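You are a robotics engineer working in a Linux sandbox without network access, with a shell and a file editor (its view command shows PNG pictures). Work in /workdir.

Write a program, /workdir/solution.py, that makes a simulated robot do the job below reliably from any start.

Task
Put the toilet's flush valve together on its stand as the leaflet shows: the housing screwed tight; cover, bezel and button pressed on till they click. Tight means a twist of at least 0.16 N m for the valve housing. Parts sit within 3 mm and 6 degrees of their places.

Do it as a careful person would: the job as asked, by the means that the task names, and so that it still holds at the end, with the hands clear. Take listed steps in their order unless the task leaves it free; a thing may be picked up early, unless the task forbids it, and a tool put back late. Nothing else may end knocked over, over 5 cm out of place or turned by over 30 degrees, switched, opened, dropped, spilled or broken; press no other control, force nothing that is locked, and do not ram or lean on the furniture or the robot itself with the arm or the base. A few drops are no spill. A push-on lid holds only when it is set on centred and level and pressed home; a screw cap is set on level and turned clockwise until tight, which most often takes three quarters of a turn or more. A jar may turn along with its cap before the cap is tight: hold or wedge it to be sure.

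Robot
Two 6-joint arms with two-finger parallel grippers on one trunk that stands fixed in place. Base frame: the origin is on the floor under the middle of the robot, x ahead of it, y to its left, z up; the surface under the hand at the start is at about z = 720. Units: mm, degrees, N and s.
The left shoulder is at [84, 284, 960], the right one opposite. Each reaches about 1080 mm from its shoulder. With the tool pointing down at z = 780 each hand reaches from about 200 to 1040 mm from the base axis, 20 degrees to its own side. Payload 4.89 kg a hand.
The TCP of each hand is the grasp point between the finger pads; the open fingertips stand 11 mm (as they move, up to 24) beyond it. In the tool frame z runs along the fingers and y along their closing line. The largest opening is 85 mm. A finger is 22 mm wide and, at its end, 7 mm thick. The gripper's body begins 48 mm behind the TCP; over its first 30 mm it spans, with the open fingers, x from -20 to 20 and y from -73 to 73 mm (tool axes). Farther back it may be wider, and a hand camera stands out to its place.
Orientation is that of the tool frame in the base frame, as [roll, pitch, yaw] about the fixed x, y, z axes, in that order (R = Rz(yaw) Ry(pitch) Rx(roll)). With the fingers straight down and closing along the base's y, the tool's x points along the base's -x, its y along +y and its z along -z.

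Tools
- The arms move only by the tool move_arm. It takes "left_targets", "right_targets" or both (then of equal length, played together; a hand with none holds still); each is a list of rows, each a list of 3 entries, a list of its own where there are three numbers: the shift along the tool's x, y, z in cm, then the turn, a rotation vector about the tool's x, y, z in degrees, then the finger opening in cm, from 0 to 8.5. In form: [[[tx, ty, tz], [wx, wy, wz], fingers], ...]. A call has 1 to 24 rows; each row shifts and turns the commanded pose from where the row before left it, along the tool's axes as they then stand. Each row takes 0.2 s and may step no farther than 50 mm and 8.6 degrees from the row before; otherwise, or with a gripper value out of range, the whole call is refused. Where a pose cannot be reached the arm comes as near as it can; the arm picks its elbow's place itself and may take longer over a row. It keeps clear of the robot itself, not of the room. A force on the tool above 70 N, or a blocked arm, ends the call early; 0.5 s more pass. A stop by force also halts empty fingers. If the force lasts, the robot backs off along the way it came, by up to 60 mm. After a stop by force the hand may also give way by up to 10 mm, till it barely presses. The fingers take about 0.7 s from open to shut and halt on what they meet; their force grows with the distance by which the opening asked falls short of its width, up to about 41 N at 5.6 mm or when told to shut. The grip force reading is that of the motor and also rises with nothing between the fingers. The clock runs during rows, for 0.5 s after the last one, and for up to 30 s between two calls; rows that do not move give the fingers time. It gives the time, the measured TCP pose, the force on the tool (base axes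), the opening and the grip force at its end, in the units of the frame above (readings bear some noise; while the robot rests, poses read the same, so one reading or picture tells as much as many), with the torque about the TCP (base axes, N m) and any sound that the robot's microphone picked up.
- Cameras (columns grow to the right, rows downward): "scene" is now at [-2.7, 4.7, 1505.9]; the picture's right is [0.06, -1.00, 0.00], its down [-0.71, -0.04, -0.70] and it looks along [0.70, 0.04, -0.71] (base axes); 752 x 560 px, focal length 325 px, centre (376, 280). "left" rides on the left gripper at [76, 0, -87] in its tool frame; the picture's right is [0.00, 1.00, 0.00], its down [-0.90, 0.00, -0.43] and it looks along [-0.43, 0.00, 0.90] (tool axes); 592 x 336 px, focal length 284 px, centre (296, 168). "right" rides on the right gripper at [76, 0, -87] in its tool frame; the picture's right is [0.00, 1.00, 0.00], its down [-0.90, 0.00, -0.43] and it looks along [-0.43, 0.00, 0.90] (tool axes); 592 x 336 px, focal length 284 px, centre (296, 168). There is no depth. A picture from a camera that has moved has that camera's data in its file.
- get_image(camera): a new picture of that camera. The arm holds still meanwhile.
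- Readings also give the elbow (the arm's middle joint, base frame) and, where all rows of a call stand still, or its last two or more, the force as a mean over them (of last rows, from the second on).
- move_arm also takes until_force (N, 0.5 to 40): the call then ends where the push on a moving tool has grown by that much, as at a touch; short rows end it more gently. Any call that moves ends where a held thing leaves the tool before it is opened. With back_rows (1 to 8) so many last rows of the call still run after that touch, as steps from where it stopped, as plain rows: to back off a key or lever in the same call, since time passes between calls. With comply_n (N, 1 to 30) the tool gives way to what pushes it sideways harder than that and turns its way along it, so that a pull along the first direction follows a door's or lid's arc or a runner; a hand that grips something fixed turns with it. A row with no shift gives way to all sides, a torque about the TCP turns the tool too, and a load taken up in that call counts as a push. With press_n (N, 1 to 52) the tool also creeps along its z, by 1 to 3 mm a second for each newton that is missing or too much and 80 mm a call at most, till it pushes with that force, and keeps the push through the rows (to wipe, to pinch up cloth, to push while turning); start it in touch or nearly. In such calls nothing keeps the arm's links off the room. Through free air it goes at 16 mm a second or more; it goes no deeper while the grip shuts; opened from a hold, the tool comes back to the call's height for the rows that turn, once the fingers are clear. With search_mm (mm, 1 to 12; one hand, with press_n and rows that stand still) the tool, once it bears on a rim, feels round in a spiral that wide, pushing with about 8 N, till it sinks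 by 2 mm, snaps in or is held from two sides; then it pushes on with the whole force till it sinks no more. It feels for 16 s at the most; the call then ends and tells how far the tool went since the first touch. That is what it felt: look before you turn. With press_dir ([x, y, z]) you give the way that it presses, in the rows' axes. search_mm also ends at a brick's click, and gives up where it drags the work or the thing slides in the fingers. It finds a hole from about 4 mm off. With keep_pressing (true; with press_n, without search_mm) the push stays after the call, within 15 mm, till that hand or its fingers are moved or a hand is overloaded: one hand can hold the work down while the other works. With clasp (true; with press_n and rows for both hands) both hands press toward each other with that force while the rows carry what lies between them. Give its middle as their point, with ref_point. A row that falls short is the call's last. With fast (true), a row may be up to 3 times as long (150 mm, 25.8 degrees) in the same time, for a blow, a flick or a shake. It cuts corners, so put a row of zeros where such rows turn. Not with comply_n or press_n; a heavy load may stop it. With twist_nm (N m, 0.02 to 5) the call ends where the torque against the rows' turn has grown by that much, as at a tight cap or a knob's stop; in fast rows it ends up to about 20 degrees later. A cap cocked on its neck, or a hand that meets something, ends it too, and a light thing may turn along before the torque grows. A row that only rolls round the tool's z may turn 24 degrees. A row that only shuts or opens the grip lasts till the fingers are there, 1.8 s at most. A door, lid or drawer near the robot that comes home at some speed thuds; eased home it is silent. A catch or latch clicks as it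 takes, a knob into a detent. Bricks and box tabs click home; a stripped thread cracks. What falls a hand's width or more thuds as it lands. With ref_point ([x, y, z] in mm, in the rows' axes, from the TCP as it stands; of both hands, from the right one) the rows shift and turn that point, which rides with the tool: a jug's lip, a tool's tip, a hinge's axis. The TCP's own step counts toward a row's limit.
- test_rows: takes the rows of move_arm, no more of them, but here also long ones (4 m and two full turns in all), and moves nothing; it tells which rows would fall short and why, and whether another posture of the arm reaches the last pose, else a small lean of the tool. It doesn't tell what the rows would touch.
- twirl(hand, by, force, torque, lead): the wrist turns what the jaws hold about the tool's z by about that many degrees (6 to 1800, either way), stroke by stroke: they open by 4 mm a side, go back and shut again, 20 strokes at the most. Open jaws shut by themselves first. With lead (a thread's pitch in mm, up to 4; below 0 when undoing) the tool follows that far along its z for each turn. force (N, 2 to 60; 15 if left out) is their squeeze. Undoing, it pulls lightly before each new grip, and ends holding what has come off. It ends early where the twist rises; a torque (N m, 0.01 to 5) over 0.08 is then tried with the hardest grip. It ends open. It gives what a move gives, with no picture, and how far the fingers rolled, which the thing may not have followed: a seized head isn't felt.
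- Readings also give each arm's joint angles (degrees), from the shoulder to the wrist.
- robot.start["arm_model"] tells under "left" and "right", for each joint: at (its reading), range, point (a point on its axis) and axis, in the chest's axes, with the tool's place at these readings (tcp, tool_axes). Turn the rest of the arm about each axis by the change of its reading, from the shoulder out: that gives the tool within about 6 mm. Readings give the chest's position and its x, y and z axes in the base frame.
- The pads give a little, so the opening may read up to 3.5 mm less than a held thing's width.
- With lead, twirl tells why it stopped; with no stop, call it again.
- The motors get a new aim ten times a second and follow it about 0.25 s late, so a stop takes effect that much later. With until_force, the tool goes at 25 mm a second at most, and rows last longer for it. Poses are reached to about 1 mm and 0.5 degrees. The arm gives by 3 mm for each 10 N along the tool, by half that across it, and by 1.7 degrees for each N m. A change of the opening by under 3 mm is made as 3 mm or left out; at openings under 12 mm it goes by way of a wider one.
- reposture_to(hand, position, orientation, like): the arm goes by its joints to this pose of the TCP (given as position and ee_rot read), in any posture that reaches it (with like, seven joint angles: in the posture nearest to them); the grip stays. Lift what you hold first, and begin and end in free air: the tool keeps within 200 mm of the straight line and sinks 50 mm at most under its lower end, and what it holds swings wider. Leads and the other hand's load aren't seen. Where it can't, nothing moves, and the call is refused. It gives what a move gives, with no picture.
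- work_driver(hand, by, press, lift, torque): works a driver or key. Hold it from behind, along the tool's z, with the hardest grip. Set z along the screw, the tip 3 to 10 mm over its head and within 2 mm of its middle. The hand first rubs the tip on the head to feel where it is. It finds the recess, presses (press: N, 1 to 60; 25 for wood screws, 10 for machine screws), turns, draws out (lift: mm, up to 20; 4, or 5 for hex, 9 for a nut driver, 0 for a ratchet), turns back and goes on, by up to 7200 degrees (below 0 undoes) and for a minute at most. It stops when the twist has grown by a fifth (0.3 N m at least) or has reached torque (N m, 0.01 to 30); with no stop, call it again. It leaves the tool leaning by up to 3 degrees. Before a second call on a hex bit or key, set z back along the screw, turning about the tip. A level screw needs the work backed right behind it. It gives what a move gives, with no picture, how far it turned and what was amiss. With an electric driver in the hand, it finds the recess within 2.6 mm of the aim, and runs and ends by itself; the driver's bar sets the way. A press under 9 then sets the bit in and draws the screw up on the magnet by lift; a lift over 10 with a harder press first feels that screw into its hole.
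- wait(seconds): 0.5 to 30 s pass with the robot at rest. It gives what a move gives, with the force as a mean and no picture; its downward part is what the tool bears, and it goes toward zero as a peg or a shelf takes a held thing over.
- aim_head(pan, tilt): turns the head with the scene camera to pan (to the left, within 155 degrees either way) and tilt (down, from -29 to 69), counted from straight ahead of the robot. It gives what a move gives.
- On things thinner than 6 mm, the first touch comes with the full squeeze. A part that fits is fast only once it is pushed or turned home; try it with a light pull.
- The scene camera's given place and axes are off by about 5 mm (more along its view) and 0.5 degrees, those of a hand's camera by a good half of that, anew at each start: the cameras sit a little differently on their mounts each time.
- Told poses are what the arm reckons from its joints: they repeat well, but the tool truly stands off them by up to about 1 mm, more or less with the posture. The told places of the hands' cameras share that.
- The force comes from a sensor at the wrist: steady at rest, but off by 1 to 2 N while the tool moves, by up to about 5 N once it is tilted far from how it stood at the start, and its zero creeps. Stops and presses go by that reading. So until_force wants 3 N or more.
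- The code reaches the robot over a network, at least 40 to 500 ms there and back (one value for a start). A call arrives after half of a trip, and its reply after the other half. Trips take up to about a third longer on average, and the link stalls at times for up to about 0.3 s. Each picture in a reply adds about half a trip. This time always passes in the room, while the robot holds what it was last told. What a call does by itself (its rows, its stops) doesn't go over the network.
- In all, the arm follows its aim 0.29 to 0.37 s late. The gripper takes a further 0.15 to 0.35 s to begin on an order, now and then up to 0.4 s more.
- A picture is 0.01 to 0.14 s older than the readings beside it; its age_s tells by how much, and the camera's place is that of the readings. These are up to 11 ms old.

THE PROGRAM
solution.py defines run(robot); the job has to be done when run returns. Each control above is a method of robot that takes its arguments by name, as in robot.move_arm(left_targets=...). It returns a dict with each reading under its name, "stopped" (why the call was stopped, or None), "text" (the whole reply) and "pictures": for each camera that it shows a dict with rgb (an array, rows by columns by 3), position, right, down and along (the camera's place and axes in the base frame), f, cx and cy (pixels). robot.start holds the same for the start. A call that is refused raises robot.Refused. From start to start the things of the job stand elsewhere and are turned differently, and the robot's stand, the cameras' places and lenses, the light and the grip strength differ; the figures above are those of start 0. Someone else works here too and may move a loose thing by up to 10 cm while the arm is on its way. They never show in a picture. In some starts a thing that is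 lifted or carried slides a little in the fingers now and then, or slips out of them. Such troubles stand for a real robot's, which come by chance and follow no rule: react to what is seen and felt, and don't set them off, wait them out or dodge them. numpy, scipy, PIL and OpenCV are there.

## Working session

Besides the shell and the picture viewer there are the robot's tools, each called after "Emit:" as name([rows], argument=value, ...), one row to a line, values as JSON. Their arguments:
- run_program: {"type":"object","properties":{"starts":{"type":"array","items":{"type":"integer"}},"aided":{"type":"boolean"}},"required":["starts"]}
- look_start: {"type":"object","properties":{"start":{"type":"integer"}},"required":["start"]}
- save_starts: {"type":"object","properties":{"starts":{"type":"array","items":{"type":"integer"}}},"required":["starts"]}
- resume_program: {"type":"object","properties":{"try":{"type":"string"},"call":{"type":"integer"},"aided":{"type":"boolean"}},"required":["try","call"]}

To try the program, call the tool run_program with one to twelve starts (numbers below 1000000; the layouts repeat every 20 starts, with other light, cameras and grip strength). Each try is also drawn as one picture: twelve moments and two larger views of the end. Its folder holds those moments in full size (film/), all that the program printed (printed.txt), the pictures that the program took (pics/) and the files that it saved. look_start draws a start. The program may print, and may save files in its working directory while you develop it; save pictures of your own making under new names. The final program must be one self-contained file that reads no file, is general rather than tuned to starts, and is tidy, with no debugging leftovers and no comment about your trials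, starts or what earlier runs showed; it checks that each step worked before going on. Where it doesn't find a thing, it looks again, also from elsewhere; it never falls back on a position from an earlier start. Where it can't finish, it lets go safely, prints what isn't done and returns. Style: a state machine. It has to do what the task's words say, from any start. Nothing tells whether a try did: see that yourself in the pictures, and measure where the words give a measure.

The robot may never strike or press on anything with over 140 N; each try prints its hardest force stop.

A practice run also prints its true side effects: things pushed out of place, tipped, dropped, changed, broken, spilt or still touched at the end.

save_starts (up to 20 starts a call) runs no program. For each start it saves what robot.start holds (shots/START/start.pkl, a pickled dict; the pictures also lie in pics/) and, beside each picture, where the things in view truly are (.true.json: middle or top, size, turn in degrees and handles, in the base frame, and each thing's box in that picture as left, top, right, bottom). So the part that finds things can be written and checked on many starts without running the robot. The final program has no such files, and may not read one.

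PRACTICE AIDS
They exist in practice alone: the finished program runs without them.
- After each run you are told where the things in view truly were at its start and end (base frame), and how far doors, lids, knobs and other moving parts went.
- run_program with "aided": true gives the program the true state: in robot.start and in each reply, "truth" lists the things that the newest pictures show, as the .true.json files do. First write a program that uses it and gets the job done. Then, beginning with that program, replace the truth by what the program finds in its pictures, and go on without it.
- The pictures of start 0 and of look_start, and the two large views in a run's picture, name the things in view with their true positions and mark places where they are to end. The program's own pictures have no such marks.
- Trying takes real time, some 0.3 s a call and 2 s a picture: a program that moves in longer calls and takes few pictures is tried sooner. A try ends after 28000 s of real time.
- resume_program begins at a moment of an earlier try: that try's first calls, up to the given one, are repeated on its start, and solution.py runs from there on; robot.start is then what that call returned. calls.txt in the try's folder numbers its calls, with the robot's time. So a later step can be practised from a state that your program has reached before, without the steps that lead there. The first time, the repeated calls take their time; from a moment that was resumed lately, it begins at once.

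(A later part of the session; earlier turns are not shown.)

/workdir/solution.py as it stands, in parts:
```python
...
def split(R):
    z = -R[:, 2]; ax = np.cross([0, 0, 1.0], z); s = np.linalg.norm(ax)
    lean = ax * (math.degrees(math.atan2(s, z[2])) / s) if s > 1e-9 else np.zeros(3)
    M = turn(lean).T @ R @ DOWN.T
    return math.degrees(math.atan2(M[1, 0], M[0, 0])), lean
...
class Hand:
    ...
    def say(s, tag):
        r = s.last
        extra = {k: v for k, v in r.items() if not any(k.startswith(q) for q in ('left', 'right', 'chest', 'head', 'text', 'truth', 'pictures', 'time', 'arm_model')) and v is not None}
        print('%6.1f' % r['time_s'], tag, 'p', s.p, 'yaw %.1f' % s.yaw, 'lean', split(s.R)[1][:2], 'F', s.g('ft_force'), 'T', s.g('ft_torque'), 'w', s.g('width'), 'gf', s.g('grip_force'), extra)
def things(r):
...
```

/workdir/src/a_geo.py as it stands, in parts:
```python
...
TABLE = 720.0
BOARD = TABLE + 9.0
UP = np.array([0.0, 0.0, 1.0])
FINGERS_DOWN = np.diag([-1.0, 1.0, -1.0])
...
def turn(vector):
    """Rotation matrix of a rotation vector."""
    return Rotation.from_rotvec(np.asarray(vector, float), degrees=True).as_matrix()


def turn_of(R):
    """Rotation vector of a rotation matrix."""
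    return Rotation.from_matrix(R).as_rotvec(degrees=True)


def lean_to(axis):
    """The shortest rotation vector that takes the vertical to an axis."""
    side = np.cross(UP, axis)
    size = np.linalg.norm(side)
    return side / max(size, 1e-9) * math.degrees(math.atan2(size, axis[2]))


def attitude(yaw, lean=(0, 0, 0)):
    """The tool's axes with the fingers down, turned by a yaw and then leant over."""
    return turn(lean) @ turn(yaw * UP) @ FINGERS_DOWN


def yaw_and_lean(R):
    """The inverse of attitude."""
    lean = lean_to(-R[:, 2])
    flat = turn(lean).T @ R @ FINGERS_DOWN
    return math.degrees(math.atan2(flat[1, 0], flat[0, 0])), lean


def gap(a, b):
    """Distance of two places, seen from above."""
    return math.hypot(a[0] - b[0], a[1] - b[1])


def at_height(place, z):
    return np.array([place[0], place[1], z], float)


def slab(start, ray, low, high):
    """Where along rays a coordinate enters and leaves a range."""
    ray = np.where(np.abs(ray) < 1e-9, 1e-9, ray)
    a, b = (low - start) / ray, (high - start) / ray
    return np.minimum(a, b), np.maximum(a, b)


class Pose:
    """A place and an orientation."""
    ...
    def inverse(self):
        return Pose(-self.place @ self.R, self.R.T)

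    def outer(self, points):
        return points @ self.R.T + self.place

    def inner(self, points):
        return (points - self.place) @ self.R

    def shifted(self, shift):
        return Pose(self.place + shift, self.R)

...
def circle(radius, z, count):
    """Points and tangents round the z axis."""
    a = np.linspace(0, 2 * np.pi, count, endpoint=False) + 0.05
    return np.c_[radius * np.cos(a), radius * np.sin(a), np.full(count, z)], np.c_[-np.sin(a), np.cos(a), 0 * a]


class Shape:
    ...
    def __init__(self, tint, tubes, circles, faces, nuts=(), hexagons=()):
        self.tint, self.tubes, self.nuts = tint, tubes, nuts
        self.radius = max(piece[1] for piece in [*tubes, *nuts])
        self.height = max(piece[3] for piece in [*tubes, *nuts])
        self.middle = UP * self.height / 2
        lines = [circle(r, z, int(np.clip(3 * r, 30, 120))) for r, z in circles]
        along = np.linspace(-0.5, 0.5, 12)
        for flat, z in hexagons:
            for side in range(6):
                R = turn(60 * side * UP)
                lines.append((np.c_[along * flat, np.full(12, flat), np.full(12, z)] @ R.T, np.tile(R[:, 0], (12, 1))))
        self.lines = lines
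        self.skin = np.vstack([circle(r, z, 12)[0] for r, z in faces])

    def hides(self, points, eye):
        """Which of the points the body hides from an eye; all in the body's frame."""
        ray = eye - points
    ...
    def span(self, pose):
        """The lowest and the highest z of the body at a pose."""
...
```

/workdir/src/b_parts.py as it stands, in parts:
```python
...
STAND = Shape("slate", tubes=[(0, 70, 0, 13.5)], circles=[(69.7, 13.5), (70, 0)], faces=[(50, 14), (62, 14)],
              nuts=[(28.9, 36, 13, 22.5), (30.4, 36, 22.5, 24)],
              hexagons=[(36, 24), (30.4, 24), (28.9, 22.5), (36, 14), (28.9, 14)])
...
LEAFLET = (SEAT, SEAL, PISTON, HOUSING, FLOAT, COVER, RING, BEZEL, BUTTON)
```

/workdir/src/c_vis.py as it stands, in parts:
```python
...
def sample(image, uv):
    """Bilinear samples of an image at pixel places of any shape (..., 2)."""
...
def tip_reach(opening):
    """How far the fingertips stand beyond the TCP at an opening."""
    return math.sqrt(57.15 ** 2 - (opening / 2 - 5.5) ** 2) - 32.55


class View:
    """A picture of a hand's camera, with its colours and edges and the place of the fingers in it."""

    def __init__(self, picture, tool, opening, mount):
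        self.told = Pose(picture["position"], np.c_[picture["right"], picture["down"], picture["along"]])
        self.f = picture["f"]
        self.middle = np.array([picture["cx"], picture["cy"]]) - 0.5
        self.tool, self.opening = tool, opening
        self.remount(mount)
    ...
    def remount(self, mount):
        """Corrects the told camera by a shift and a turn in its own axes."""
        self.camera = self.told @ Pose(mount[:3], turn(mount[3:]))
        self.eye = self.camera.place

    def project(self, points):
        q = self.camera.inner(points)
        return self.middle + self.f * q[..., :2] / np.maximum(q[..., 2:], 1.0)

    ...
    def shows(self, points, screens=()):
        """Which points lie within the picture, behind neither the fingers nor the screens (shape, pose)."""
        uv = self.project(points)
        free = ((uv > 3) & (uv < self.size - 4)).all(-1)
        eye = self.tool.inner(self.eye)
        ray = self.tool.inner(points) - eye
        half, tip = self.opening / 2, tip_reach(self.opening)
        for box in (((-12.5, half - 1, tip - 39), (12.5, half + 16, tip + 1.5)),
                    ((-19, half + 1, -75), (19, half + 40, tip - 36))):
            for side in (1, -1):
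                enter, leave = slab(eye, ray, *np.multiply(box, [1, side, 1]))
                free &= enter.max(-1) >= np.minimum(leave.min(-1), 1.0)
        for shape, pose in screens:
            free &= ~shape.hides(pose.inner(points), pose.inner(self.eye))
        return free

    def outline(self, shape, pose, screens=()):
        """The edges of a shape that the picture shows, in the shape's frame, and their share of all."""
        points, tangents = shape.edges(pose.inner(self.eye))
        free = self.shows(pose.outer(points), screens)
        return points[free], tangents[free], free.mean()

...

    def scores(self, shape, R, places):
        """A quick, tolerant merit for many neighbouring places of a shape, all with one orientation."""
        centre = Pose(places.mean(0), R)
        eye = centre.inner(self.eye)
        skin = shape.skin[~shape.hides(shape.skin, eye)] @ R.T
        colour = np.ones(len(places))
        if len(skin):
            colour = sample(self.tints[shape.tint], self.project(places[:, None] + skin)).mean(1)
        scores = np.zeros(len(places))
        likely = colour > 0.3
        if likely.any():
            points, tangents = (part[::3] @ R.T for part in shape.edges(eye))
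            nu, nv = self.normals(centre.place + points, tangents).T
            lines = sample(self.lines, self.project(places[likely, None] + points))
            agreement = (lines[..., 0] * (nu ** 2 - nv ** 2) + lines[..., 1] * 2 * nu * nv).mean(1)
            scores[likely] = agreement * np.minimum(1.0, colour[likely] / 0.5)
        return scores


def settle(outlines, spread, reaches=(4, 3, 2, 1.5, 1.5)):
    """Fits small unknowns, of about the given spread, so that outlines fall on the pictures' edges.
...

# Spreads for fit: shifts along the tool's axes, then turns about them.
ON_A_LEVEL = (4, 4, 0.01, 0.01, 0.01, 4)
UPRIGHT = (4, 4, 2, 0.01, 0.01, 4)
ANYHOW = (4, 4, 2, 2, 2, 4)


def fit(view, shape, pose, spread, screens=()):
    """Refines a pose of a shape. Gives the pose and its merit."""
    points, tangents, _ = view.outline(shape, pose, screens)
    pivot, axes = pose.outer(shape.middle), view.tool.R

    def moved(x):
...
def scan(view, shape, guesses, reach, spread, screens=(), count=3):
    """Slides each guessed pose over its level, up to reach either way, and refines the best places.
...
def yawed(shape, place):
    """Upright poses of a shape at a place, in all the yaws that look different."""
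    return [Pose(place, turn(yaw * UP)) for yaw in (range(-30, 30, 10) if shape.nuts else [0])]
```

View /workdir/pics/m.jpg

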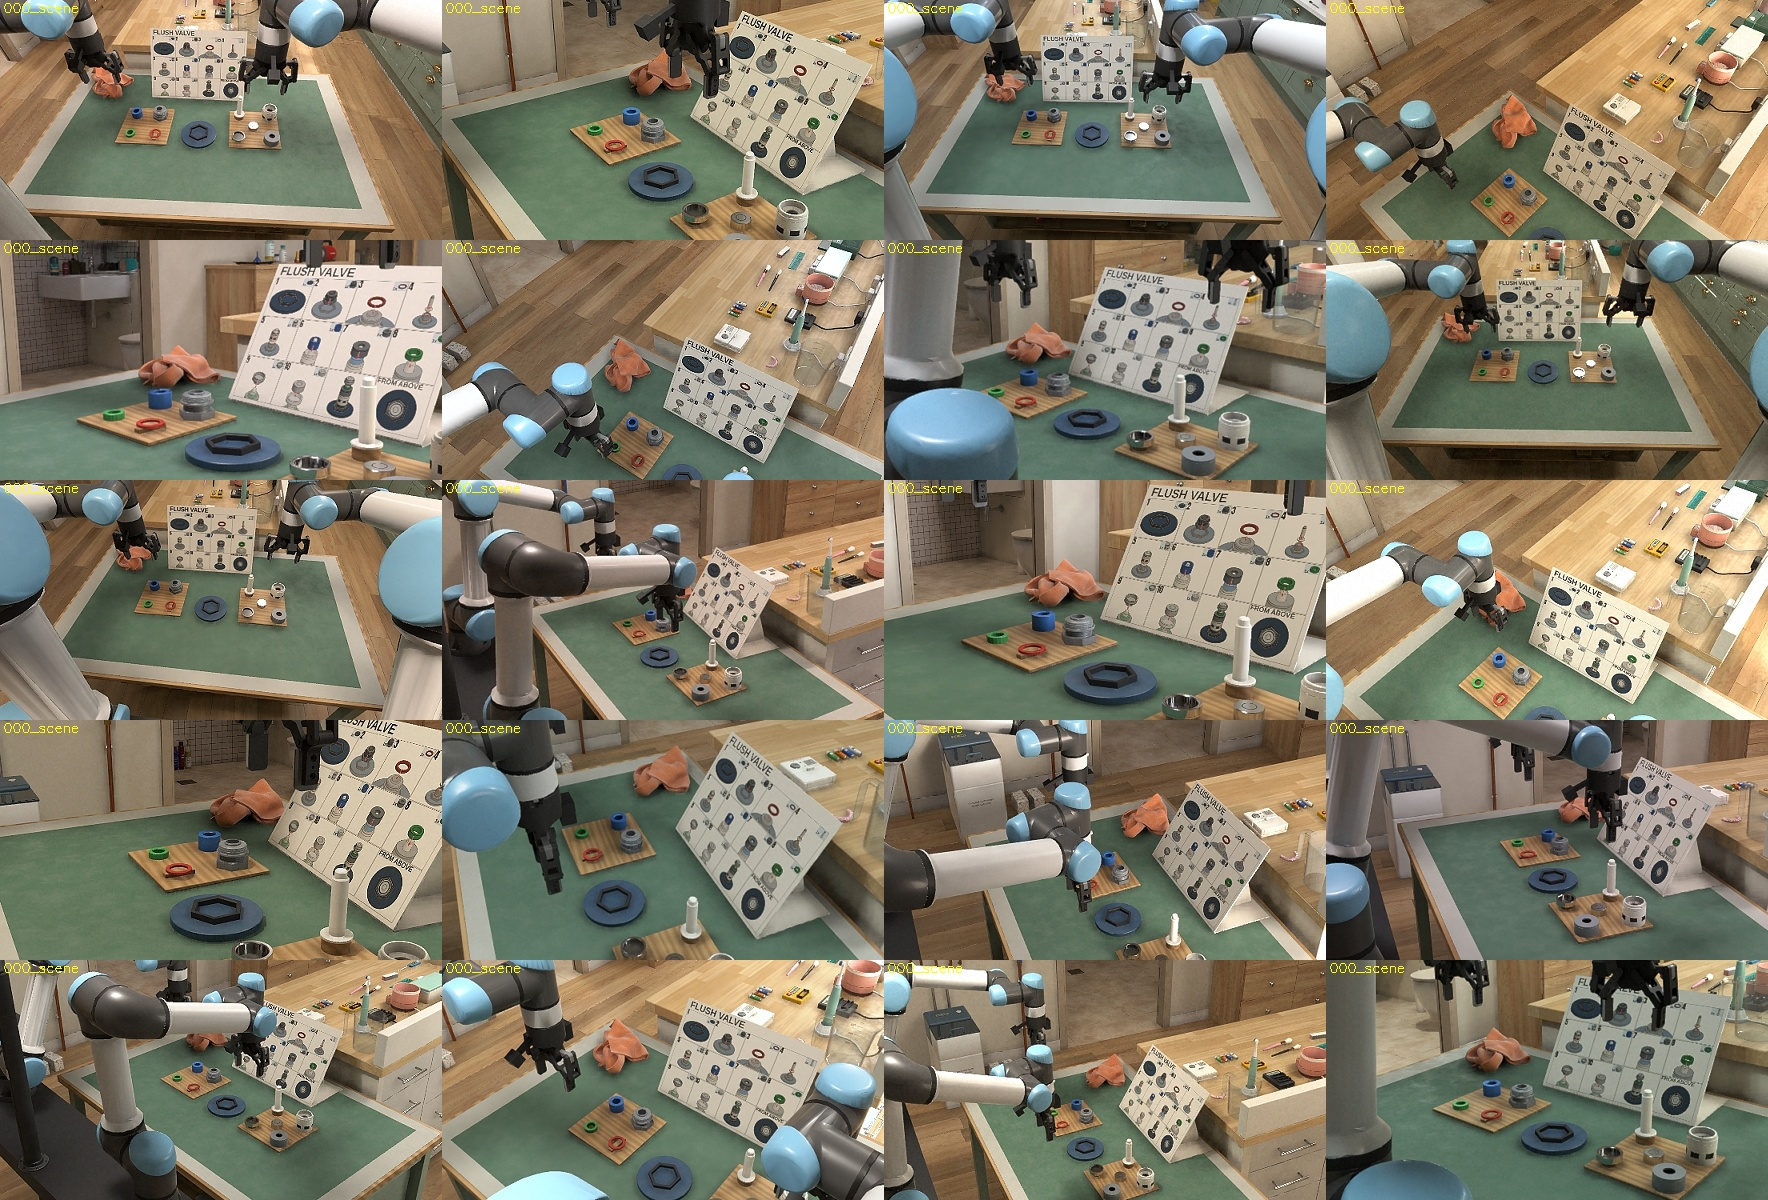

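```bash
cd /workdir && python3 - <<'E'
import re
p='src/c_vis.py'; s=open(p).read()
s=s.replace('''    return math.sqrt(57.15 ** 2 - (opening / 2 - 5.5) ** 2) - 32.55

''','''    return math.sqrt(57.15 ** 2 - (opening / 2 - 5.5) ** 2) - 32.55


def finger_boxes(opening):
    """Opposite corners, in the tool's frame, of boxes round the fingers and their links."""
    half, tip = opening / 2, tip_reach(opening)
    boxes = np.array([[(-12.5, half - 1, tip - 39), (12.5, half + 14, tip + 1.5)],
                      [(-19, half + 1, -75), (19, half + 36, tip - 36)]])
    return np.concatenate([boxes, boxes * [1, -1, 1]])

''')
s=s.replace('''        half, tip = self.opening / 2, tip_reach(self.opening)
        for box in (((-12.5, half - 1, tip - 39), (12.5, half + 16, tip + 1.5)),
                    ((-19, half + 1, -75), (19, half + 40, tip - 36))):
            for side in (1, -1):
                enter, leave = slab(eye, ray, *np.multiply(box, [1, side, 1]))
                free &= enter.max(-1) >= np.minimum(leave.min(-1), 1.0)
''','''        for box in finger_boxes(self.opening):
            enter, leave = slab(eye, ray, *box)
            free &= enter.max(-1) >= np.minimum(leave.min(-1), 1.0)
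''')
s=s.replace('''# Spreads for fit: shifts along the tool's axes, then turns about them.
ON_A_LEVEL = (4, 4, 0.01, 0.01, 0.01, 4)
UPRIGHT = (4, 4, 2, 0.01, 0.01, 4)
ANYHOW = (4, 4, 2, 2, 2, 4)


def fit(view, shape, pose, spread, screens=()):
    """Refines a pose of a shape. Gives the pose and its merit."""
    points, tangents, _ = view.outline(shape, pose, screens)
    pivot, axes = pose.outer(shape.middle), view.tool.R
''','''# Spreads for fit: shifts along three axes, then turns about them. IN_THE_JAWS is in the tool's axes.
ON_A_LEVEL = (4, 4, 0.01, 0.01, 0.01, 4)
UPRIGHT = (4, 4, 2, 0.01, 0.01, 4)
ANYHOW = (4, 4, 2, 2, 2, 4)
IN_THE_JAWS = (3, 1, 2, 0.5, 3, 2)


def fit(view, shape, pose, spread, screens=()):
    """Refines a pose of a shape. Gives the pose and its merit."""
    points, tangents, _ = view.outline(shape, pose, screens)
    pivot, axes = pose.outer(shape.middle), view.tool.R if spread is IN_THE_JAWS else np.eye(3)
''')
open(p,'w').write(s)
E
cat > src/d_hand.py <<'E'
# ------------------------------------------------------------------------------------------- hands

WIDE = 85.0
TRAVEL = TABLE + 215.0      # height of the TCP of an empty hand on its way
STILL = (np.zeros(3), np.zeros(3))
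GRIPPER_BODY = np.array([[(-20, -73, -78), (20, 73, -48)], [(-45, -45, -250), (45, 45, -78)],
                         [(0, -26, -130), (104, 26, -66)]], float)


class Mishap(Exception):
    """A move did not end as planned."""


def room(tool, opening, points):
    """The least distance between points and the gripper on its way along its fingers to a pose."""
    boxes = np.concatenate([finger_boxes(opening), GRIPPER_BODY])
    low, high = boxes.min(1), boxes.max(1)
    low[:, 2] = -300
    local = tool.inner(points)[:, None]
    outside = np.maximum(low - local, local - high)
    return (np.linalg.norm(np.maximum(outside, 0), axis=2) + np.minimum(outside.max(2), 0)).min()


class Hand:
    """One arm with its gripper and its camera."""

    def __init__(self, robot, side):
        self.robot, self.side = robot, side
        self.outward = 1 if side == "left" else -1
        self.shoulder = np.array([84.0, 284.0 * self.outward])
        self.reply = robot.start
        self.opening = WIDE
        self.mount = np.zeros(6)
        self.clicks = 0

    def reading(self, name):
        return np.array(self.reply[f"{self.side}_{name}"], float)

    @property
    def pose(self):
        return Pose(self.reading("position"),
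                    Rotation.from_euler("xyz", self.reading("ee_rot"), degrees=True).as_matrix())

    @property
    def yaw(self):
        return yaw_and_lean(self.pose.R)[0]

    @property
    def holding(self):
        return self.reading("width") > self.opening + 2.5

    def view(self, reply):
        return View(reply["pictures"][self.side], self.pose, float(self.reading("width")), self.mount)

    def look(self):
        return self.view(self.robot.get_image(camera=self.side))

    def play(self, steps, **options):
        """Plays steps, each a shift and a turn in the tool's axes. Tells whether they were stopped."""
        rows = [[(shift / 10).tolist(), twist.tolist(), self.opening / 10] for shift, twist in steps]
        for first in range(0, len(rows), 24):
            self.reply = self.robot.move_arm(**{f"{self.side}_targets": rows[first:first + 24]}, **options)
            self.clicks += any(sound in str(self.reply.get("heard")) for sound in ("snap", "click"))
            if self.reply["stopped"]:
                return True
        return False

    def steps_through(self, goals, stride=45.0):
        """Steps on straight lines from the present pose through the goals."""
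        steps, here = [], self.pose
        for goal in goals:
            (yaw, lean), (last_yaw, last_lean) = yaw_and_lean(here.R), yaw_and_lean(goal.R)
            way, R = goal.place - here.place, here.R
            count = math.ceil(max(np.linalg.norm(way) / stride, 1e-6,
                                  math.hypot(last_yaw - yaw, np.linalg.norm(last_lean - lean)) / 7.0))
            for share in np.arange(1, count + 1) / count:
                after = attitude(yaw + share * (last_yaw - yaw), lean + share * (last_lean - lean))
                steps.append((way @ R / count, turn_of(R.T @ after)))
                R = after
            here = goal
        return steps

    def move(self, *goals, stride=45.0, within=3.0):
        """Moves through free air and comes to rest at the last goal."""
        if self.play(self.steps_through(goals, stride) + [STILL]):
            raise Mishap(self.reply["stopped"])
        for _ in range(2):
            miss = np.linalg.norm(self.pose.place - goals[-1].place)
            if within < miss < 30:
                self.play(self.steps_through(goals[-1:], stride) + [STILL])
        if np.linalg.norm(self.pose.place - goals[-1].place) > max(within, 4.0):
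            raise Mishap(f"the {self.side} hand cannot reach {goals[-1].place.round()}")

    def travel(self, goal, height=TRAVEL, within=3.0):
        """Goes up to a height, across, and from there to the goal."""
        here = self.pose
        way = [Pose(at_height(here.place, height), here.R)] if here.place[2] < height - 3 else []
        if goal.place[2] < height - 3:
            way.append(Pose(at_height(goal.place, height), goal.R))
        self.move(*way, goal, within=within)

    def feel(self, shift, force=6.0):
        """Goes slowly by a shift, or until it touches something. Tells whether it did."""
        return self.play(self.steps_through([self.pose.shifted(shift)], 3.0), until_force=force)

    def set_opening(self, opening):
        if opening != self.opening:
            self.opening = opening
            self.play([STILL] * 2)

    def roll(self, angle, stride, **options):
        """Turns about the fingers' axis, clockwise from above. Tells whether it was stopped."""
        count = math.ceil(abs(angle) / stride)
        return self.play([(np.zeros(3), UP * angle / count)] * count + [STILL], **options)

    def ease_off(self):
        """Takes back the push that a pressing call has left behind."""
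        for _ in range(3):
            push = self.reading("ft_force")[2]
            if push > 4:
                self.play([(-UP * (0.55 * push + 1.0), np.zeros(3)), STILL])

    def park(self):
        goal = Pose([540, 400 * self.outward, TRAVEL + 25], FINGERS_DOWN)
        if gap(self.pose.place, goal.place) > 10:
            self.travel(goal, within=10)


E
cat > src/e_job.py <<'E'
# ----------------------------------------------------------------------------------------- the job

class State(Enum):
    SURVEY = auto()         # find the stand
    CALIBRATE = auto()      # measure on the stand how the hands' cameras sit
    SEEK = auto()           # find the next part
    GRIP = auto()
    CARRY = auto()          # bring it over the stand and line it up
    INSERT = auto()
    SCREW = auto()
    RELEASE = auto()
    CHECK = auto()          # see that it sits in its place
    PRESS = auto()
    ADVANCE = auto()        # go on to the leaflet's next step
    RECOVER = auto()        # after a move that was stopped or fell short
    GIVE_UP = auto()
    CLEAR = auto()          # take the hands away
    END = auto()


MOST_VISITS = 14            # to one state for one part
SURE = 0.55                 # merits
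LIKELY = 0.42
TIGHT = 0.30                # twist at the wrist, with a margin for friction over the 0.16 that is asked
NUDGES = ((0, 0), (0, 0), (1.3, 0), (-1.3, 0), (0, 1.3), (0, -1.3))


class Job:
    def __init__(self, robot):
        self.robot = robot
        self.hands = [Hand(robot, "right"), Hand(robot, "left")]
        self.hand = None            # the hand at work
        self.calibrated = []
        self.stand = None
        self.fitted = 0             # how many of the leaflet's parts are home
        self.loose = {}             # where the others were last seen
        self.refuted = []           # places where the present part only seemed to be
        self.hold = None            # pose of the held part in the tool's frame
        self.screwed = self.clicked = False
        self.counts = Counter()

    def run(self):
        state = State.SURVEY
        while state is not State.END:
            self.counts[state] += 1
            if self.counts[state] > MOST_VISITS:
                state = {State.GIVE_UP: State.CLEAR, State.CLEAR: State.END}.get(state, State.GIVE_UP)
                continue
            try:
                state = getattr(self, state.name.lower())()
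            except (Mishap, self.robot.Refused) as trouble:
                print(f"{state.name.lower()}: {trouble}")
                state = state if state in (State.GIVE_UP, State.CLEAR) else State.RECOVER
        missing = [part.name for part in LEAFLET[self.fitted:]]
        print("Not done: " + ", ".join(missing) if missing else "The flush valve is put together.")

    # What is known of the bench

    @property
    def part(self):
        return LEAFLET[self.fitted]

    def in_place(self, foot, stand=None):
        """The pose of a part on the stand's axis with its foot at a height."""
        stand = stand or self.stand
        return Pose(at_height(stand.place, foot), stand.R)

    def assembly(self, stand=None):
        return [(part.shape, self.in_place(part.home, stand)) for part in LEAFLET[:self.fitted]]

    def held(self):
        return [(self.part.shape, self.hand.pose @ self.hold)] if self.hold else []

    def obstacles(self):
        others = [(part.shape, pose) for part, pose in self.loose.items() if part is not self.part]
        return [(STAND, self.stand), *self.assembly(), *others]

    def skyline(self, start, end, margin):
        """The height of the highest thing within a margin of a way."""
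        line = np.linspace(start, end, 25)
        return max([BOARD + 20] + [shape.span(pose)[1] for shape, pose in self.obstacles()
                                   if min(gap(place, pose.place) for place in line) < margin + shape.radius])

    def roomiest(self, tools, opening):
        """The first of the tool's poses that keeps well clear of the other things, else the best."""
        points = np.vstack([pose.outer(shape.hull) for shape, pose in self.obstacles()])
        return max(tools, key=lambda tool: min(room(tool, opening, points), 6.0))

    def use(self, hand):
        for other in self.hands:
            if other is not hand:
                other.park()
        self.hand = hand

    def use_hand_for(self, place):
        """Takes the hand that best reaches both a place and the stand."""
        self.use(min(self.hands, key=lambda hand: max(gap(hand.shoulder, place), gap(hand.shoulder, self.stand.place))
                     - 40 * (hand is self.hand)))

    def look_from(self, place, height=TRAVEL):
        """A picture from above a place, or from as near it as the arm gets."""
        reach = gap(self.hand.shoulder, place)
        place = self.hand.shoulder + (place[:2] - self.hand.shoulder) * min(1.0, 830 / reach)
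        self.hand.travel(Pose(at_height(place, height), FINGERS_DOWN), max(height, TRAVEL), within=10)
        return self.hand.look()

    def spot_stand(self, view, reach=130):
        """Looks for the stand round its last place. Tells whether it was found."""
        guesses = [self.stand] + [pose for pose, _ in scan(view, STAND, yawed(STAND, self.stand.place), reach,
                                                           ON_A_LEVEL, self.held())]
        pose, merit = max((fit(view, STAND, guess, ON_A_LEVEL, self.assembly(guess) + self.held()) for guess in guesses),
                          key=lambda pair: pair[1])
        if merit > SURE:
            self.stand = pose
        return merit > SURE

    def find_stand(self):
        """Looks for the stand from high up and from several places. Gives the picture that shows it."""
        for shift in ((0, 0), (-80, 0), (70, 0), (-40, 120), (-40, -120)):
            view = self.look_from(self.stand.place[:2] + shift, TRAVEL + 40)
            if self.spot_stand(view, 200):
                return view
        raise Mishap("the stand is not to be seen")

    def take_stock(self, view):
        """Notes the loose parts that a picture shows. Gives their poses."""
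        self.spot_stand(view)
        things = [(STAND, self.stand), *self.assembly()]
        finds = [(merit, part, pose) for part in LEAFLET[self.fitted:] for pose, merit in
                 scan(view, part.shape, yawed(part.shape, at_height(view.eye, part.stored)), 380, UPRIGHT, count=4)]
        seen = {}
        for merit, part, pose in sorted(finds, key=lambda find: -find[0]):
            if merit < LIKELY or part in seen or view.on_paper(part.shape, pose):
                continue
            if part is self.part and any(gap(pose.place, place) < 12 for place in self.refuted):
                continue
            if any(gap(pose.place, other.place) < 0.8 * (part.shape.radius + shape.radius) for shape, other in things[1:]):
                continue
            if view.merit(part.shape, pose, things) > LIKELY:
                seen[part] = pose
                things.append((part.shape, pose))
        self.loose.update(seen)
        return seen

    def regard_hold(self, view):
        """Measures how the held part sits in the fingers. Tells whether the picture shows it there."""
        shape, expected = self.part.shape, view.tool @ self.hold
        pads = view.tool.outer(UP * (tip_reach(view.opening) - 8))
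        guesses = [expected.turned(view.tool.R[:, 1] * tilt, pads).shifted(view.tool.R @ (across, 0, along))
                   for tilt in (0, -9, 9, -18, 18) for across in (0, -3, 3) for along in (0, 4)]
        pose, merit = fit(view, shape, expected, IN_THE_JAWS)
        if merit < 0.85:
            rough = sorted(guesses[1:], key=lambda guess: -view.scores(shape, guess.R, guess.place[None])[0])
            for guess in rough[:4]:
                other, other_merit = fit(view, shape, guess, IN_THE_JAWS)
                if other_merit > merit + 0.05:
                    pose, merit = other, other_merit
        if merit > LIKELY:
            self.hold = view.tool.inverse() @ pose
        return merit > LIKELY

    def tool_for(self, foot, yaw=0.0):
        """The tool's pose that puts the held part upright on the stand's axis, its foot at a height."""
        R = attitude(yaw, -lean_to(attitude(yaw) @ self.hold.axis))
        if self.part.shape.nuts:
            R = turn(((self.stand.yaw - Pose(UP, R @ self.hold.R).yaw + 30) % 60 - 30) * UP) @ R
        return Pose(at_height(self.stand.place, foot) - R @ self.hold.place, R)

    def entry(self):
        """The height at which the foot of a part is still clear of the valve."""
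        return max(shape.span(pose)[1] for shape, pose in [(STAND, self.stand), *self.assembly()]) + 8

    # The states

    def survey(self):
        def views():
            if self.counts[State.SURVEY] == 1:
                yield from (hand.view(self.robot.start) for hand in self.hands)
            for x, y in ((600, -80), (600, 120), (450, -200), (450, 200), (740, -200), (740, 200)):
                self.use(self.hands[y > 0])
                yield self.look_from(np.array([x, y]), TRAVEL + 80)

        for view in views():
            for pose, merit in scan(view, STAND, yawed(STAND, at_height(view.eye, TABLE)), 420, ON_A_LEVEL)[:1]:
                if merit > SURE:
                    self.stand = pose
                    return State.CALIBRATE
        return State.GIVE_UP

    def calibrate(self):
        hand = self.hands[len(self.calibrated)]
        self.use(hand)
        views, poses = [self.find_stand()], [self.stand]
        centre = self.stand.place
        for yaw in (60, 0, -60):
            hand.move(Pose(at_height(centre, TABLE + 75), attitude(yaw)))
            views.append(hand.look())
            if not self.spot_stand(views[-1]) or gap(self.stand.place, centre) > 18:
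                return State.CALIBRATE
            poses.append(self.stand)
        rough = Pose(np.mean([pose.place for pose in poses], 0), self.stand.R)
        edges = [view.outline(STAND, rough)[:2] for view in views]

        def placed(x):
            return rough.turned(x[2] * UP, rough.place).shifted([x[0], x[1], 0])

        def outlines(x):
            pose = placed(x)
            for view in views:
                view.remount(x[3:])
            return [(view, pose.outer(points), tangents @ pose.R.T) for view, (points, tangents) in zip(views, edges)]

        x = settle(outlines, (5, 5, 5, 3, 3, 6, 0.5, 0.5, 0.5), (12, 10, 8, 6, 4, 3, 2, 1.5, 1.5))
        outlines(x)
        if min(view.merit(STAND, placed(x)) for view in views) < SURE:
            return State.CALIBRATE
        self.stand, hand.mount = placed(x), x[3:]
        self.calibrated.append(hand)
        self.take_stock(views[0])
        return State.SEEK if len(self.calibrated) == len(self.hands) else State.CALIBRATE

    def seek(self):
        last = self.loose.pop(self.part, None)
        grid = [self.stand.place[:2] + (x, y) for x in (-30, -190, 110) for y in (220, -220, 0, 420, -420)]
        places = [last.place[:2] - (15, 0)] + sorted(grid, key=lambda place: gap(place, last.place)) if last else grid
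        for place in places:
            self.use_hand_for(place)
            pose = self.take_stock(self.look_from(place)).get(self.part)
            if pose:
                return State.GRIP if last and gap(pose.place, last.place) < 12 else State.SEEK
        return State.GIVE_UP

    def grip(self):
        part, hand = self.part, self.hand
        opening = part.width + (7 if part.off_centre else 20)

        def tool_at(pose, yaw):
            R = attitude(yaw)
            return Pose(pose.place + R[:, 1] * part.off_centre + UP * (part.tip + tip_reach(part.width)), R)

        pose = self.loose[part]
        tool = self.roomiest([tool_at(pose, yaw) for yaw in (0, 20, -20, 40, -40, 60, -60, 85, -85)], opening)
        yaw = yaw_and_lean(tool.R)[0]
        hover = max(self.skyline(pose.place, pose.place, 62), part.shape.span(pose)[1]) + 12 + tip_reach(opening)
        hand.set_opening(WIDE)
        hand.travel(Pose(at_height(tool.place, hover), tool.R), hand.pose.place[2])
        view = hand.look()
        guesses = [Pose(at_height(pose.place, level), pose.R) for level in sorted({TABLE, BOARD, part.stored})]
        finds = scan(view, part.shape, guesses, 14, UPRIGHT, self.obstacles())
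        if not finds or finds[0][1] < LIKELY:
            self.counts["doubts"] += 1
            if self.counts["doubts"] % 2 == 0:
                self.refuted.append(pose.place)
            return State.SEEK
        pose = finds[0][0]
        level = min(guesses, key=lambda guess: abs(guess.place[2] - pose.place[2])).place[2]
        if abs(level - pose.place[2]) < 3:
            ray = pose.outer(part.shape.middle) - view.eye
            pose, _ = fit(view, part.shape, pose.shifted(ray * (level - pose.place[2]) / ray[2]), ON_A_LEVEL,
                          self.obstacles())
        self.loose[part] = pose
        tool = tool_at(pose, yaw)
        hand.opening = opening
        hand.move(Pose(at_height(tool.place, hover), tool.R), within=0.9)
        if hand.feel(tool.place - hand.pose.place) and hand.pose.place[2] > tool.place[2] + 2:
            return State.SEEK
        hand.set_opening(part.width - (6 if part.off_centre else 8))
        self.hold = hand.pose.inverse() @ pose
        if hand.holding and hand.reading("width") < part.width + 3 and self.regard_hold(hand.look()):
            return State.CARRY
        self.hold = None
        hand.set_opening(opening)
        return State.SEEK

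    def carry(self):
        hand, entry = self.hand, self.entry()
        low = min(self.tool_for(0).place[2], tip_reach(self.part.width))
        yaws = (0, 60, -60) if self.part.shape.nuts else (0, 30, -30, 60, -60)
        loose = self.roomiest([self.tool_for(self.part.touch, yaw) for yaw in yaws], self.part.width + 20)
        yaw = yaw_and_lean(loose.R)[0]
        goal = self.tool_for(entry + 4, yaw)
        height = max(self.skyline(hand.pose.place, goal.place, 70) + 15 + self.tool_for(0).place[2], goal.place[2])
        if gap(hand.pose.place, goal.place) < 10:
            height = goal.place[2]
        hand.travel(goal, height)
        if not hand.holding:
            return State.RECOVER
        view = hand.look()
        if not self.regard_hold(view):
            return State.RECOVER
        before = self.stand
        if not self.spot_stand(view):
            self.find_stand()
            return State.CARRY
        if gap(before.place, self.stand.place) > 5 or gap(self.tool_for(entry, yaw).place, goal.place) > 5:
            return State.CARRY
        nudge = NUDGES[self.counts[State.INSERT] % len(NUDGES)]
        hand.move(self.tool_for(entry - 3, yaw).shifted([*nudge, 0]), within=0.9)
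        return State.INSERT

    def insert(self):
        hand, part = self.hand, self.part
        start, clicks = hand.pose, hand.clicks

        def excess():
            return (hand.pose @ self.hold).place[2] - part.touch

        touched = hand.feel(-UP * (excess() + 6))
        self.clicked = hand.clicks > clicks
        if not hand.holding:
            return State.RECOVER
        if touched and -3.5 < excess() < 2.5:
            return State.SCREW if part.finish == "screw" else State.RELEASE
        hand.move(start, stride=10)
        return State.CARRY

    def screw(self):
        hand = self.hand
        centre = hand.pose @ self.hold if self.hold else self.stand
        grip = Pose(at_height(centre.place, TABLE + 112.5), attitude(0))
        turned = twist = 0.0
        for _ in range(5):
            hand.set_opening(self.part.width + 17)
            self.hold = None
            hand.ease_off()
            hand.roll(hand.yaw - 110, 22)
            hand.move(Pose(grip.place, attitude(110)), within=0.9)
            hand.set_opening(0.0)
            if not self.part.width - 9 < hand.reading("width") < self.part.width + 3:
                return State.RELEASE
            idle = hand.reading("ft_torque")[2]
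            while hand.yaw > -107:
                start = hand.yaw
                if turned < 380:
                    stopped = hand.roll(min(start + 110, 400 - turned), 15, press_n=8, twist_nm=0.25)
                else:
                    stopped = hand.roll(min(start + 110, np.clip((TIGHT + 0.04 - twist) / 0.013, 3, 20)), 7, press_n=8)
                turned = max(turned + start - hand.yaw, 380 * stopped)
                twist = hand.reading("ft_torque")[2] - idle
                if twist >= TIGHT:
                    self.screwed = True
                    print(f"{self.part.name}: tight at {twist:.2f} N m after {turned:.0f} degrees")
                    return State.RELEASE
        return State.RELEASE

    def release(self):
        part, hand = self.part, self.hand
        hand.set_opening(part.width + (6 if part.off_centre else 20))
        self.hold = None
        hand.ease_off()
        top = max(self.entry(), part.home + part.shape.height + 8)
        hand.move(Pose(at_height(hand.pose.place, top + 8 + tip_reach(hand.opening)), hand.pose.R), stride=20)
        return State.CHECK

    def check(self):
        part, hand = self.part, self.hand
        top = max(self.entry(), part.home + part.shape.height + 8) + 35
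        hand.opening = WIDE
        for shift in ((20, 0, 0), (55, 0, 30), (-10, 0, 60)):
            goal = Pose(at_height(self.stand.place, top) + shift, FINGERS_DOWN)
            hand.travel(goal, TRAVEL if gap(hand.pose.place, goal.place) > 80 else goal.place[2], within=10)
            view = hand.look()
            if not self.spot_stand(view):
                view = self.find_stand()
            home = self.in_place(part.home)
            pose, merit = fit(view, part.shape, home, ANYHOW, [(STAND, self.stand), *self.assembly()])
            if merit > LIKELY and gap(pose.place, home.place) < 3 and abs(pose.place[2] - part.home) < 4.5 and pose.tilt < 8:
                if part.finish == "screw" and not self.screwed:
                    return State.SCREW
                return State.PRESS if part.finish == "click" and not self.clicked else State.ADVANCE
        return State.SEEK

    def press(self):
        part, hand = self.part, self.hand
        opening, bearing = part.press
        reach = tip_reach(opening)
        hand.opening = float(opening)
        hand.move(Pose(at_height(self.stand.place, max(self.entry(), part.touch + part.shape.height + 8) + reach),
                       FINGERS_DOWN), stride=15, within=0.9)
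        start, clicks = hand.pose, hand.clicks
        touched = hand.feel(UP * (part.home + bearing + reach - 4 - start.place[2]), 4.0)
        if touched and abs(hand.pose.place[2] - reach - bearing - part.touch) < 3:
            for force in (22, 36, 52, 52):
                if hand.clicks == clicks:
                    hand.play([STILL] * 5, press_n=force)
            hand.ease_off()
        self.clicked = hand.clicks > clicks
        hand.move(start)
        if not self.clicked:
            return State.CHECK
        print(f"{part.name}: clicked")
        return State.ADVANCE

    def advance(self):
        print(f"{self.part.name}: fitted")
        self.loose.pop(self.part, None)
        self.fitted += 1
        self.refuted, self.clicked = [], False
        self.counts.clear()
        return State.SEEK if self.fitted < len(LEAFLET) else State.CLEAR

    def recover(self):
        hand = self.hand
        if len(self.calibrated) < len(self.hands):
            return State.SURVEY
        hand.play([STILL] * 2)
        if self.hold and hand.holding:
            return State.CARRY
        lost, self.hold = self.hold, None
        hand.ease_off()
        hand.travel(Pose(at_height(hand.pose.place, max(TRAVEL, hand.pose.place[2])), attitude(hand.yaw)), within=10)
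        if lost:
            print(f"{self.part.name}: slipped out of the fingers")
            self.loose[self.part] = Pose(at_height(hand.pose.place, TABLE))
        return State.CHECK if self.counts[State.CARRY] else State.SEEK

    def give_up(self):
        if self.hold and self.hand.holding:
            hand = self.hand
            R = attitude(hand.yaw, -lean_to(attitude(hand.yaw) @ self.hold.axis))
            spot = self.loose[self.part].place
            hand.travel(Pose(at_height(spot, self.skyline(spot, spot, 70) + 10) - R @ self.hold.place, R),
                        self.entry() + 10 - (R @ self.hold.place)[2])
            hand.feel(UP * (TABLE - 3 - (hand.pose @ self.hold).place[2]))
            hand.set_opening(self.part.width + (6 if self.part.off_centre else 20))
            self.hold = None
        return State.CLEAR

    def clear(self):
        for hand in self.hands:
            hand.ease_off()
            hand.park()
        return State.END


def run(robot):
    Job(robot).run()
E
python3 - <<'E'
p='/workdir/src/a_geo.py'; s=open(p).read()
s=s.replace('''        self.skin = np.vstack([circle(r, z, 12)[0] for r, z in faces])
''','''        self.skin = np.vstack([circle(r, z, 12)[0] for r, z in faces])
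        self.hull = np.vstack([circle(piece[1] * scale, z, 24)[0] for pieces, scale in ((tubes, 1.0), (nuts, 1.15))
                               for piece in pieces for z in np.linspace(*piece[2:], 2 + int(piece[3] - piece[2]) // 15)])
''')
open(p,'w').write(s)
p='/workdir/src/c_vis.py'; s=open(p).read()
s=s.replace('''    def scores(self, shape, R, places):''','''    def on_paper(self, shape, pose):
        """Whether paper lies all round a thing, as it does round the leaflet's drawings."""
        ring = circle(shape.radius + 12, 0, 24)[0] + pose.outer(shape.middle)
        return sample(self.tints["white"], self.project(ring)).mean() > 0.55

    def scores(self, shape, R, places):''')
open(p,'w').write(s)
E
cat > dev/dbg.py <<'E'


# ======================================================================= DEV ONLY
import pickle as _pk
np.set_printoptions(precision=2, suppress=True, linewidth=220)
_D = dict(n=0, job=None, state='', truth={})
def _log(*a):
    with open('log.txt', 'a') as f: print(*a, file=f)
def _truth(r):
    T = r.get('truth')
    if not T: return {}
    T = T['things'] if isinstance(T, dict) else T
    T = {t['name']: t for t in T}; _D['truth'].update(T); return T
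def _tr(T, name):
    t = T.get(name)
    return '' if not t else 'TRUE %s yaw %s tilt %s z %s' % (t['centre'], t.get('yaw'), t.get('tilt'), t.get('foot_top_z'))
_play = Hand.play
def _play2(self, steps, **o):
    r = _play(self, steps, **o); R = self.reply; J = _D['job']
    yaw, lean = yaw_and_lean(self.pose.R)
    _log('   %6.1f %s n%d w%.0f %s -> %s yaw %.1f lean %s F %s Tz %.2f w %.1f' % (R['time_s'], self.side[0], len(steps), self.opening, o or '', self.pose.place, yaw, lean[:2].round(1), self.reading('ft_force'), self.reading('ft_torque')[2], self.reading('width')),
         (R['stopped'] or '').split(';')[0][-45:], R.get('heard') or '', _tr(_truth(R), J.part.name) if J.fitted < 9 else '')
    return r
Hand.play = _play2
_view = Hand.view
def _view2(self, reply):
    v = _view(self, reply); J = _D['job']; T = _truth(reply)
    name = 'v%03d_%s_%s' % (_D['n'], _D['state'], J.part.name.split()[1] if J.fitted < 9 else 'end'); _D['n'] += 1
    P = dict(reply['pictures'][self.side]); P.update(tcp=self.pose.place, R=self.pose.R, width=float(self.reading('width')), mount=self.mount, side=self.side, truth=T, fitted=J.fitted,
        stand=J.stand and (J.stand.place, J.stand.R), hold=J.hold and (J.hold.place, J.hold.R), loose={p.name: (q.place, q.R) for p, q in J.loose.items()})
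    _pk.dump(P, open(name + '.pkl', 'wb'))
    _log('   PIC', name, _tr(T, J.part.name) if J.fitted < 9 else '', '| stand', _tr(T, 'valve stand')[:40]); return v
Hand.view = _view2
def _ps(p): return '%s tilt %.1f yaw %.1f' % (p.place, p.tilt, p.yaw)
_names = {id(p.shape): p.name for p in LEAFLET}; _names[id(STAND)] = 'stand'
_fit = fit
def fit(view, shape, pose, spread, screens=()):
    r = _fit(view, shape, pose, spread, screens); _D.setdefault('fits', []).append((shape, r)); return r
def _wrap(name, state):
    f = getattr(Job, name)
    def g(self, *a, **k):
        _D['job'] = self; _D['fits'] = []
        if state:
            _D['state'] = name; _log(name.upper(), self.part.name if self.fitted < 9 else '')
        r = f(self, *a, **k)
        best = lambda sh: max([x for s, x in _D['fits'] if s is sh] or [(Pose([0, 0, 0]), 0)], key=lambda x: x[1])
        if name == 'spot_stand': _log('      stand', r, _ps(self.stand), '%.2f' % best(STAND)[1])
        if name == 'regard_hold': _log('      hold', r, self.hold.place, 'axis', self.hold.axis, '%.2f' % best(self.part.shape)[1], 'world', _ps(self.hand.pose @ self.hold))
        if name == 'take_stock': _log('      stock', '; '.join('%s %s %.2f' % (p.name.split()[1], q.place.round(0), a[0].merit(p.shape, q)) for p, q in r.items()))
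        if name == 'check': b = best(self.part.shape); _log('      check', _ps(b[0]), '%.2f' % b[1])
        if name == 'grip' and self.part in self.loose: _log('      gripped at', _ps(self.loose[self.part]))
        if name == 'calibrate': _log('      mount', self.hand.mount.round(3).tolist(), _ps(self.stand))
        return r
    setattr(Job, name, g)
for _s in State:
    if _s is not State.END: _wrap(_s.name.lower(), True)
for _n in ('spot_stand', 'regard_hold', 'take_stock'): _wrap(_n, False)
E
cat > build.sh <<'E'
#!/bin/bash
# usage: build.sh [dev] [extra file]
cd /workdir
cat src/a_geo.py src/b_parts.py src/c_vis.py src/d_hand.py src/e_job.py > solution.py
if [ "$1" = dev ]; then cat dev/dbg.py $2 >> solution.py; fi
python3 -c "exec(open('solution.py').read())" && wc -l solution.py
E
chmod +x build.sh; tail -3 src/a_geo.py | cat -A | tail -3; ./build.sh dev; python3 -m pyflakes solution.py 2>&1 | head
```

```text
        return pose.place[2] + min(heights), pose.place[2] + max(heights)$
$
$
1093 solution.py
python3.13: No module named pyflakes
```

Emit:
run_program(starts=[1,2], aided=true)

```text
start 1: the program ran to its end; ended at 136 s after 58 calls; force stops 0; side effects: none; picture: runs/018_start1/film.png
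truly, at the start (base frame, mm): valve stand middle [635.0, 70.0, 732.0], turned -90.0 degrees; valve seat middle [725.0, 240.0, 752.0], turned -90.0 degrees; rubber seal middle [620.0, 240.0, 739.0], turned -90.0 degrees; valve piston middle [737.0, -90.0, 787.0], turned -90.0 degrees; valve float middle [725.0, 340.0, 744.0], turned -90.0 degrees; spacer ring middle [620.0, 340.0, 735.0], turned -90.0 degrees; valve housing middle [739.0, -214.0, 758.0], turned -90.0 degrees; valve cover middle [611.0, -214.0, 744.0], turned -90.0 degrees; button bezel middle [611.0, -86.0, 742.0], turned -90.0 degrees; flush button middle [675.0, -146.0, 738.0], turned -90.0 degrees; seal board middle [675.0, 290.0, 728.0], turned -90.0 degrees; housing board middle [675.0, -150.0, 734.0], turned -90.0 degrees; small towel middle [937.0, 535.0, 742.0], its own corners [[907.0, 533.0, 723.0], [821.0, 471.0, 751.0], [868.0, 496.0, 779.0], [1025.0, 663.0, 728.0]], 26% lying open
truly, at the end (base frame, mm): valve stand middle [635.0, 70.0, 732.0], turned -90.0 degrees; valve seat middle [725.0, 240.0, 752.0], turned -90.0 degrees; rubber seal middle [620.0, 240.0, 739.0], turned -90.0 degrees; valve piston middle [737.0, -90.0, 787.0], turned -90.0 degrees; valve float middle [725.0, 340.0, 744.0], turned -90.0 degrees; spacer ring middle [620.0, 340.0, 735.0], turned -90.0 degrees; valve housing middle [739.0, -214.0, 758.0], turned -90.0 degrees; valve cover middle [611.0, -214.0, 744.0], turned -90.0 degrees; button bezel middle [611.0, -86.0, 742.0], turned -90.0 degrees; flush button middle [675.0, -146.0, 738.0], turned -90.0 degrees; seal board middle [675.0, 290.0, 728.0], turned -90.0 degrees; housing board middle [675.0, -150.0, 734.0], turned -90.0 degrees
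Not done: valve seat, rubber seal, valve piston, valve housing, valve float, valve cover, spacer ring, button bezel, flush button

start 2: the program ran to its end; ended at 135 s after 58 calls; force stops 0; side effects: none; picture: runs/018_start2/film.png
truly, at the start (base frame, mm): valve stand middle [735.0, 70.0, 732.0], turned -90.0 degrees; valve seat middle [825.0, 240.0, 752.0], turned -90.0 degrees; rubber seal middle [720.0, 240.0, 739.0], turned -90.0 degrees; valve piston middle [837.0, -90.0, 787.0], turned -90.0 degrees; valve float middle [825.0, 340.0, 744.0], turned -90.0 degrees; spacer ring middle [720.0, 340.0, 735.0], turned -90.0 degrees; valve housing middle [839.0, -214.0, 758.0], turned -90.0 degrees; valve cover middle [711.0, -214.0, 744.0], turned -90.0 degrees; button bezel middle [711.0, -86.0, 742.0], turned -90.0 degrees; flush button middle [775.0, -146.0, 738.0], turned -90.0 degrees; seal board middle [775.0, 290.0, 728.0], turned -90.0 degrees; housing board middle [775.0, -150.0, 734.0], turned -90.0 degrees
truly, at the end (base frame, mm): valve stand middle [735.0, 70.0, 732.0], turned -90.0 degrees; valve seat middle [825.0, 240.0, 752.0], turned -90.0 degrees; rubber seal middle [720.0, 240.0, 739.0], turned -90.0 degrees; valve piston middle [837.0, -90.0, 787.0], turned -90.0 degrees; valve float middle [825.0, 340.0, 744.0], turned -90.0 degrees; spacer ring middle [720.0, 340.0, 735.0], turned -90.0 degrees; valve housing middle [839.0, -214.0, 758.0], turned -90.0 degrees; valve cover middle [711.0, -214.0, 744.0], turned -90.0 degrees; button bezel middle [711.0, -86.0, 742.0], turned -90.0 degrees; flush button middle [775.0, -146.0, 738.0], turned -90.0 degrees; seal board middle [775.0, 290.0, 728.0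], turned -90.0 degrees; housing board middle [775.0, -150.0, 734.0], turned -90.0 degrees
Not done: valve seat, rubber seal, valve piston, valve housing, valve float, valve cover, spacer ring, button bezel, flush button
```

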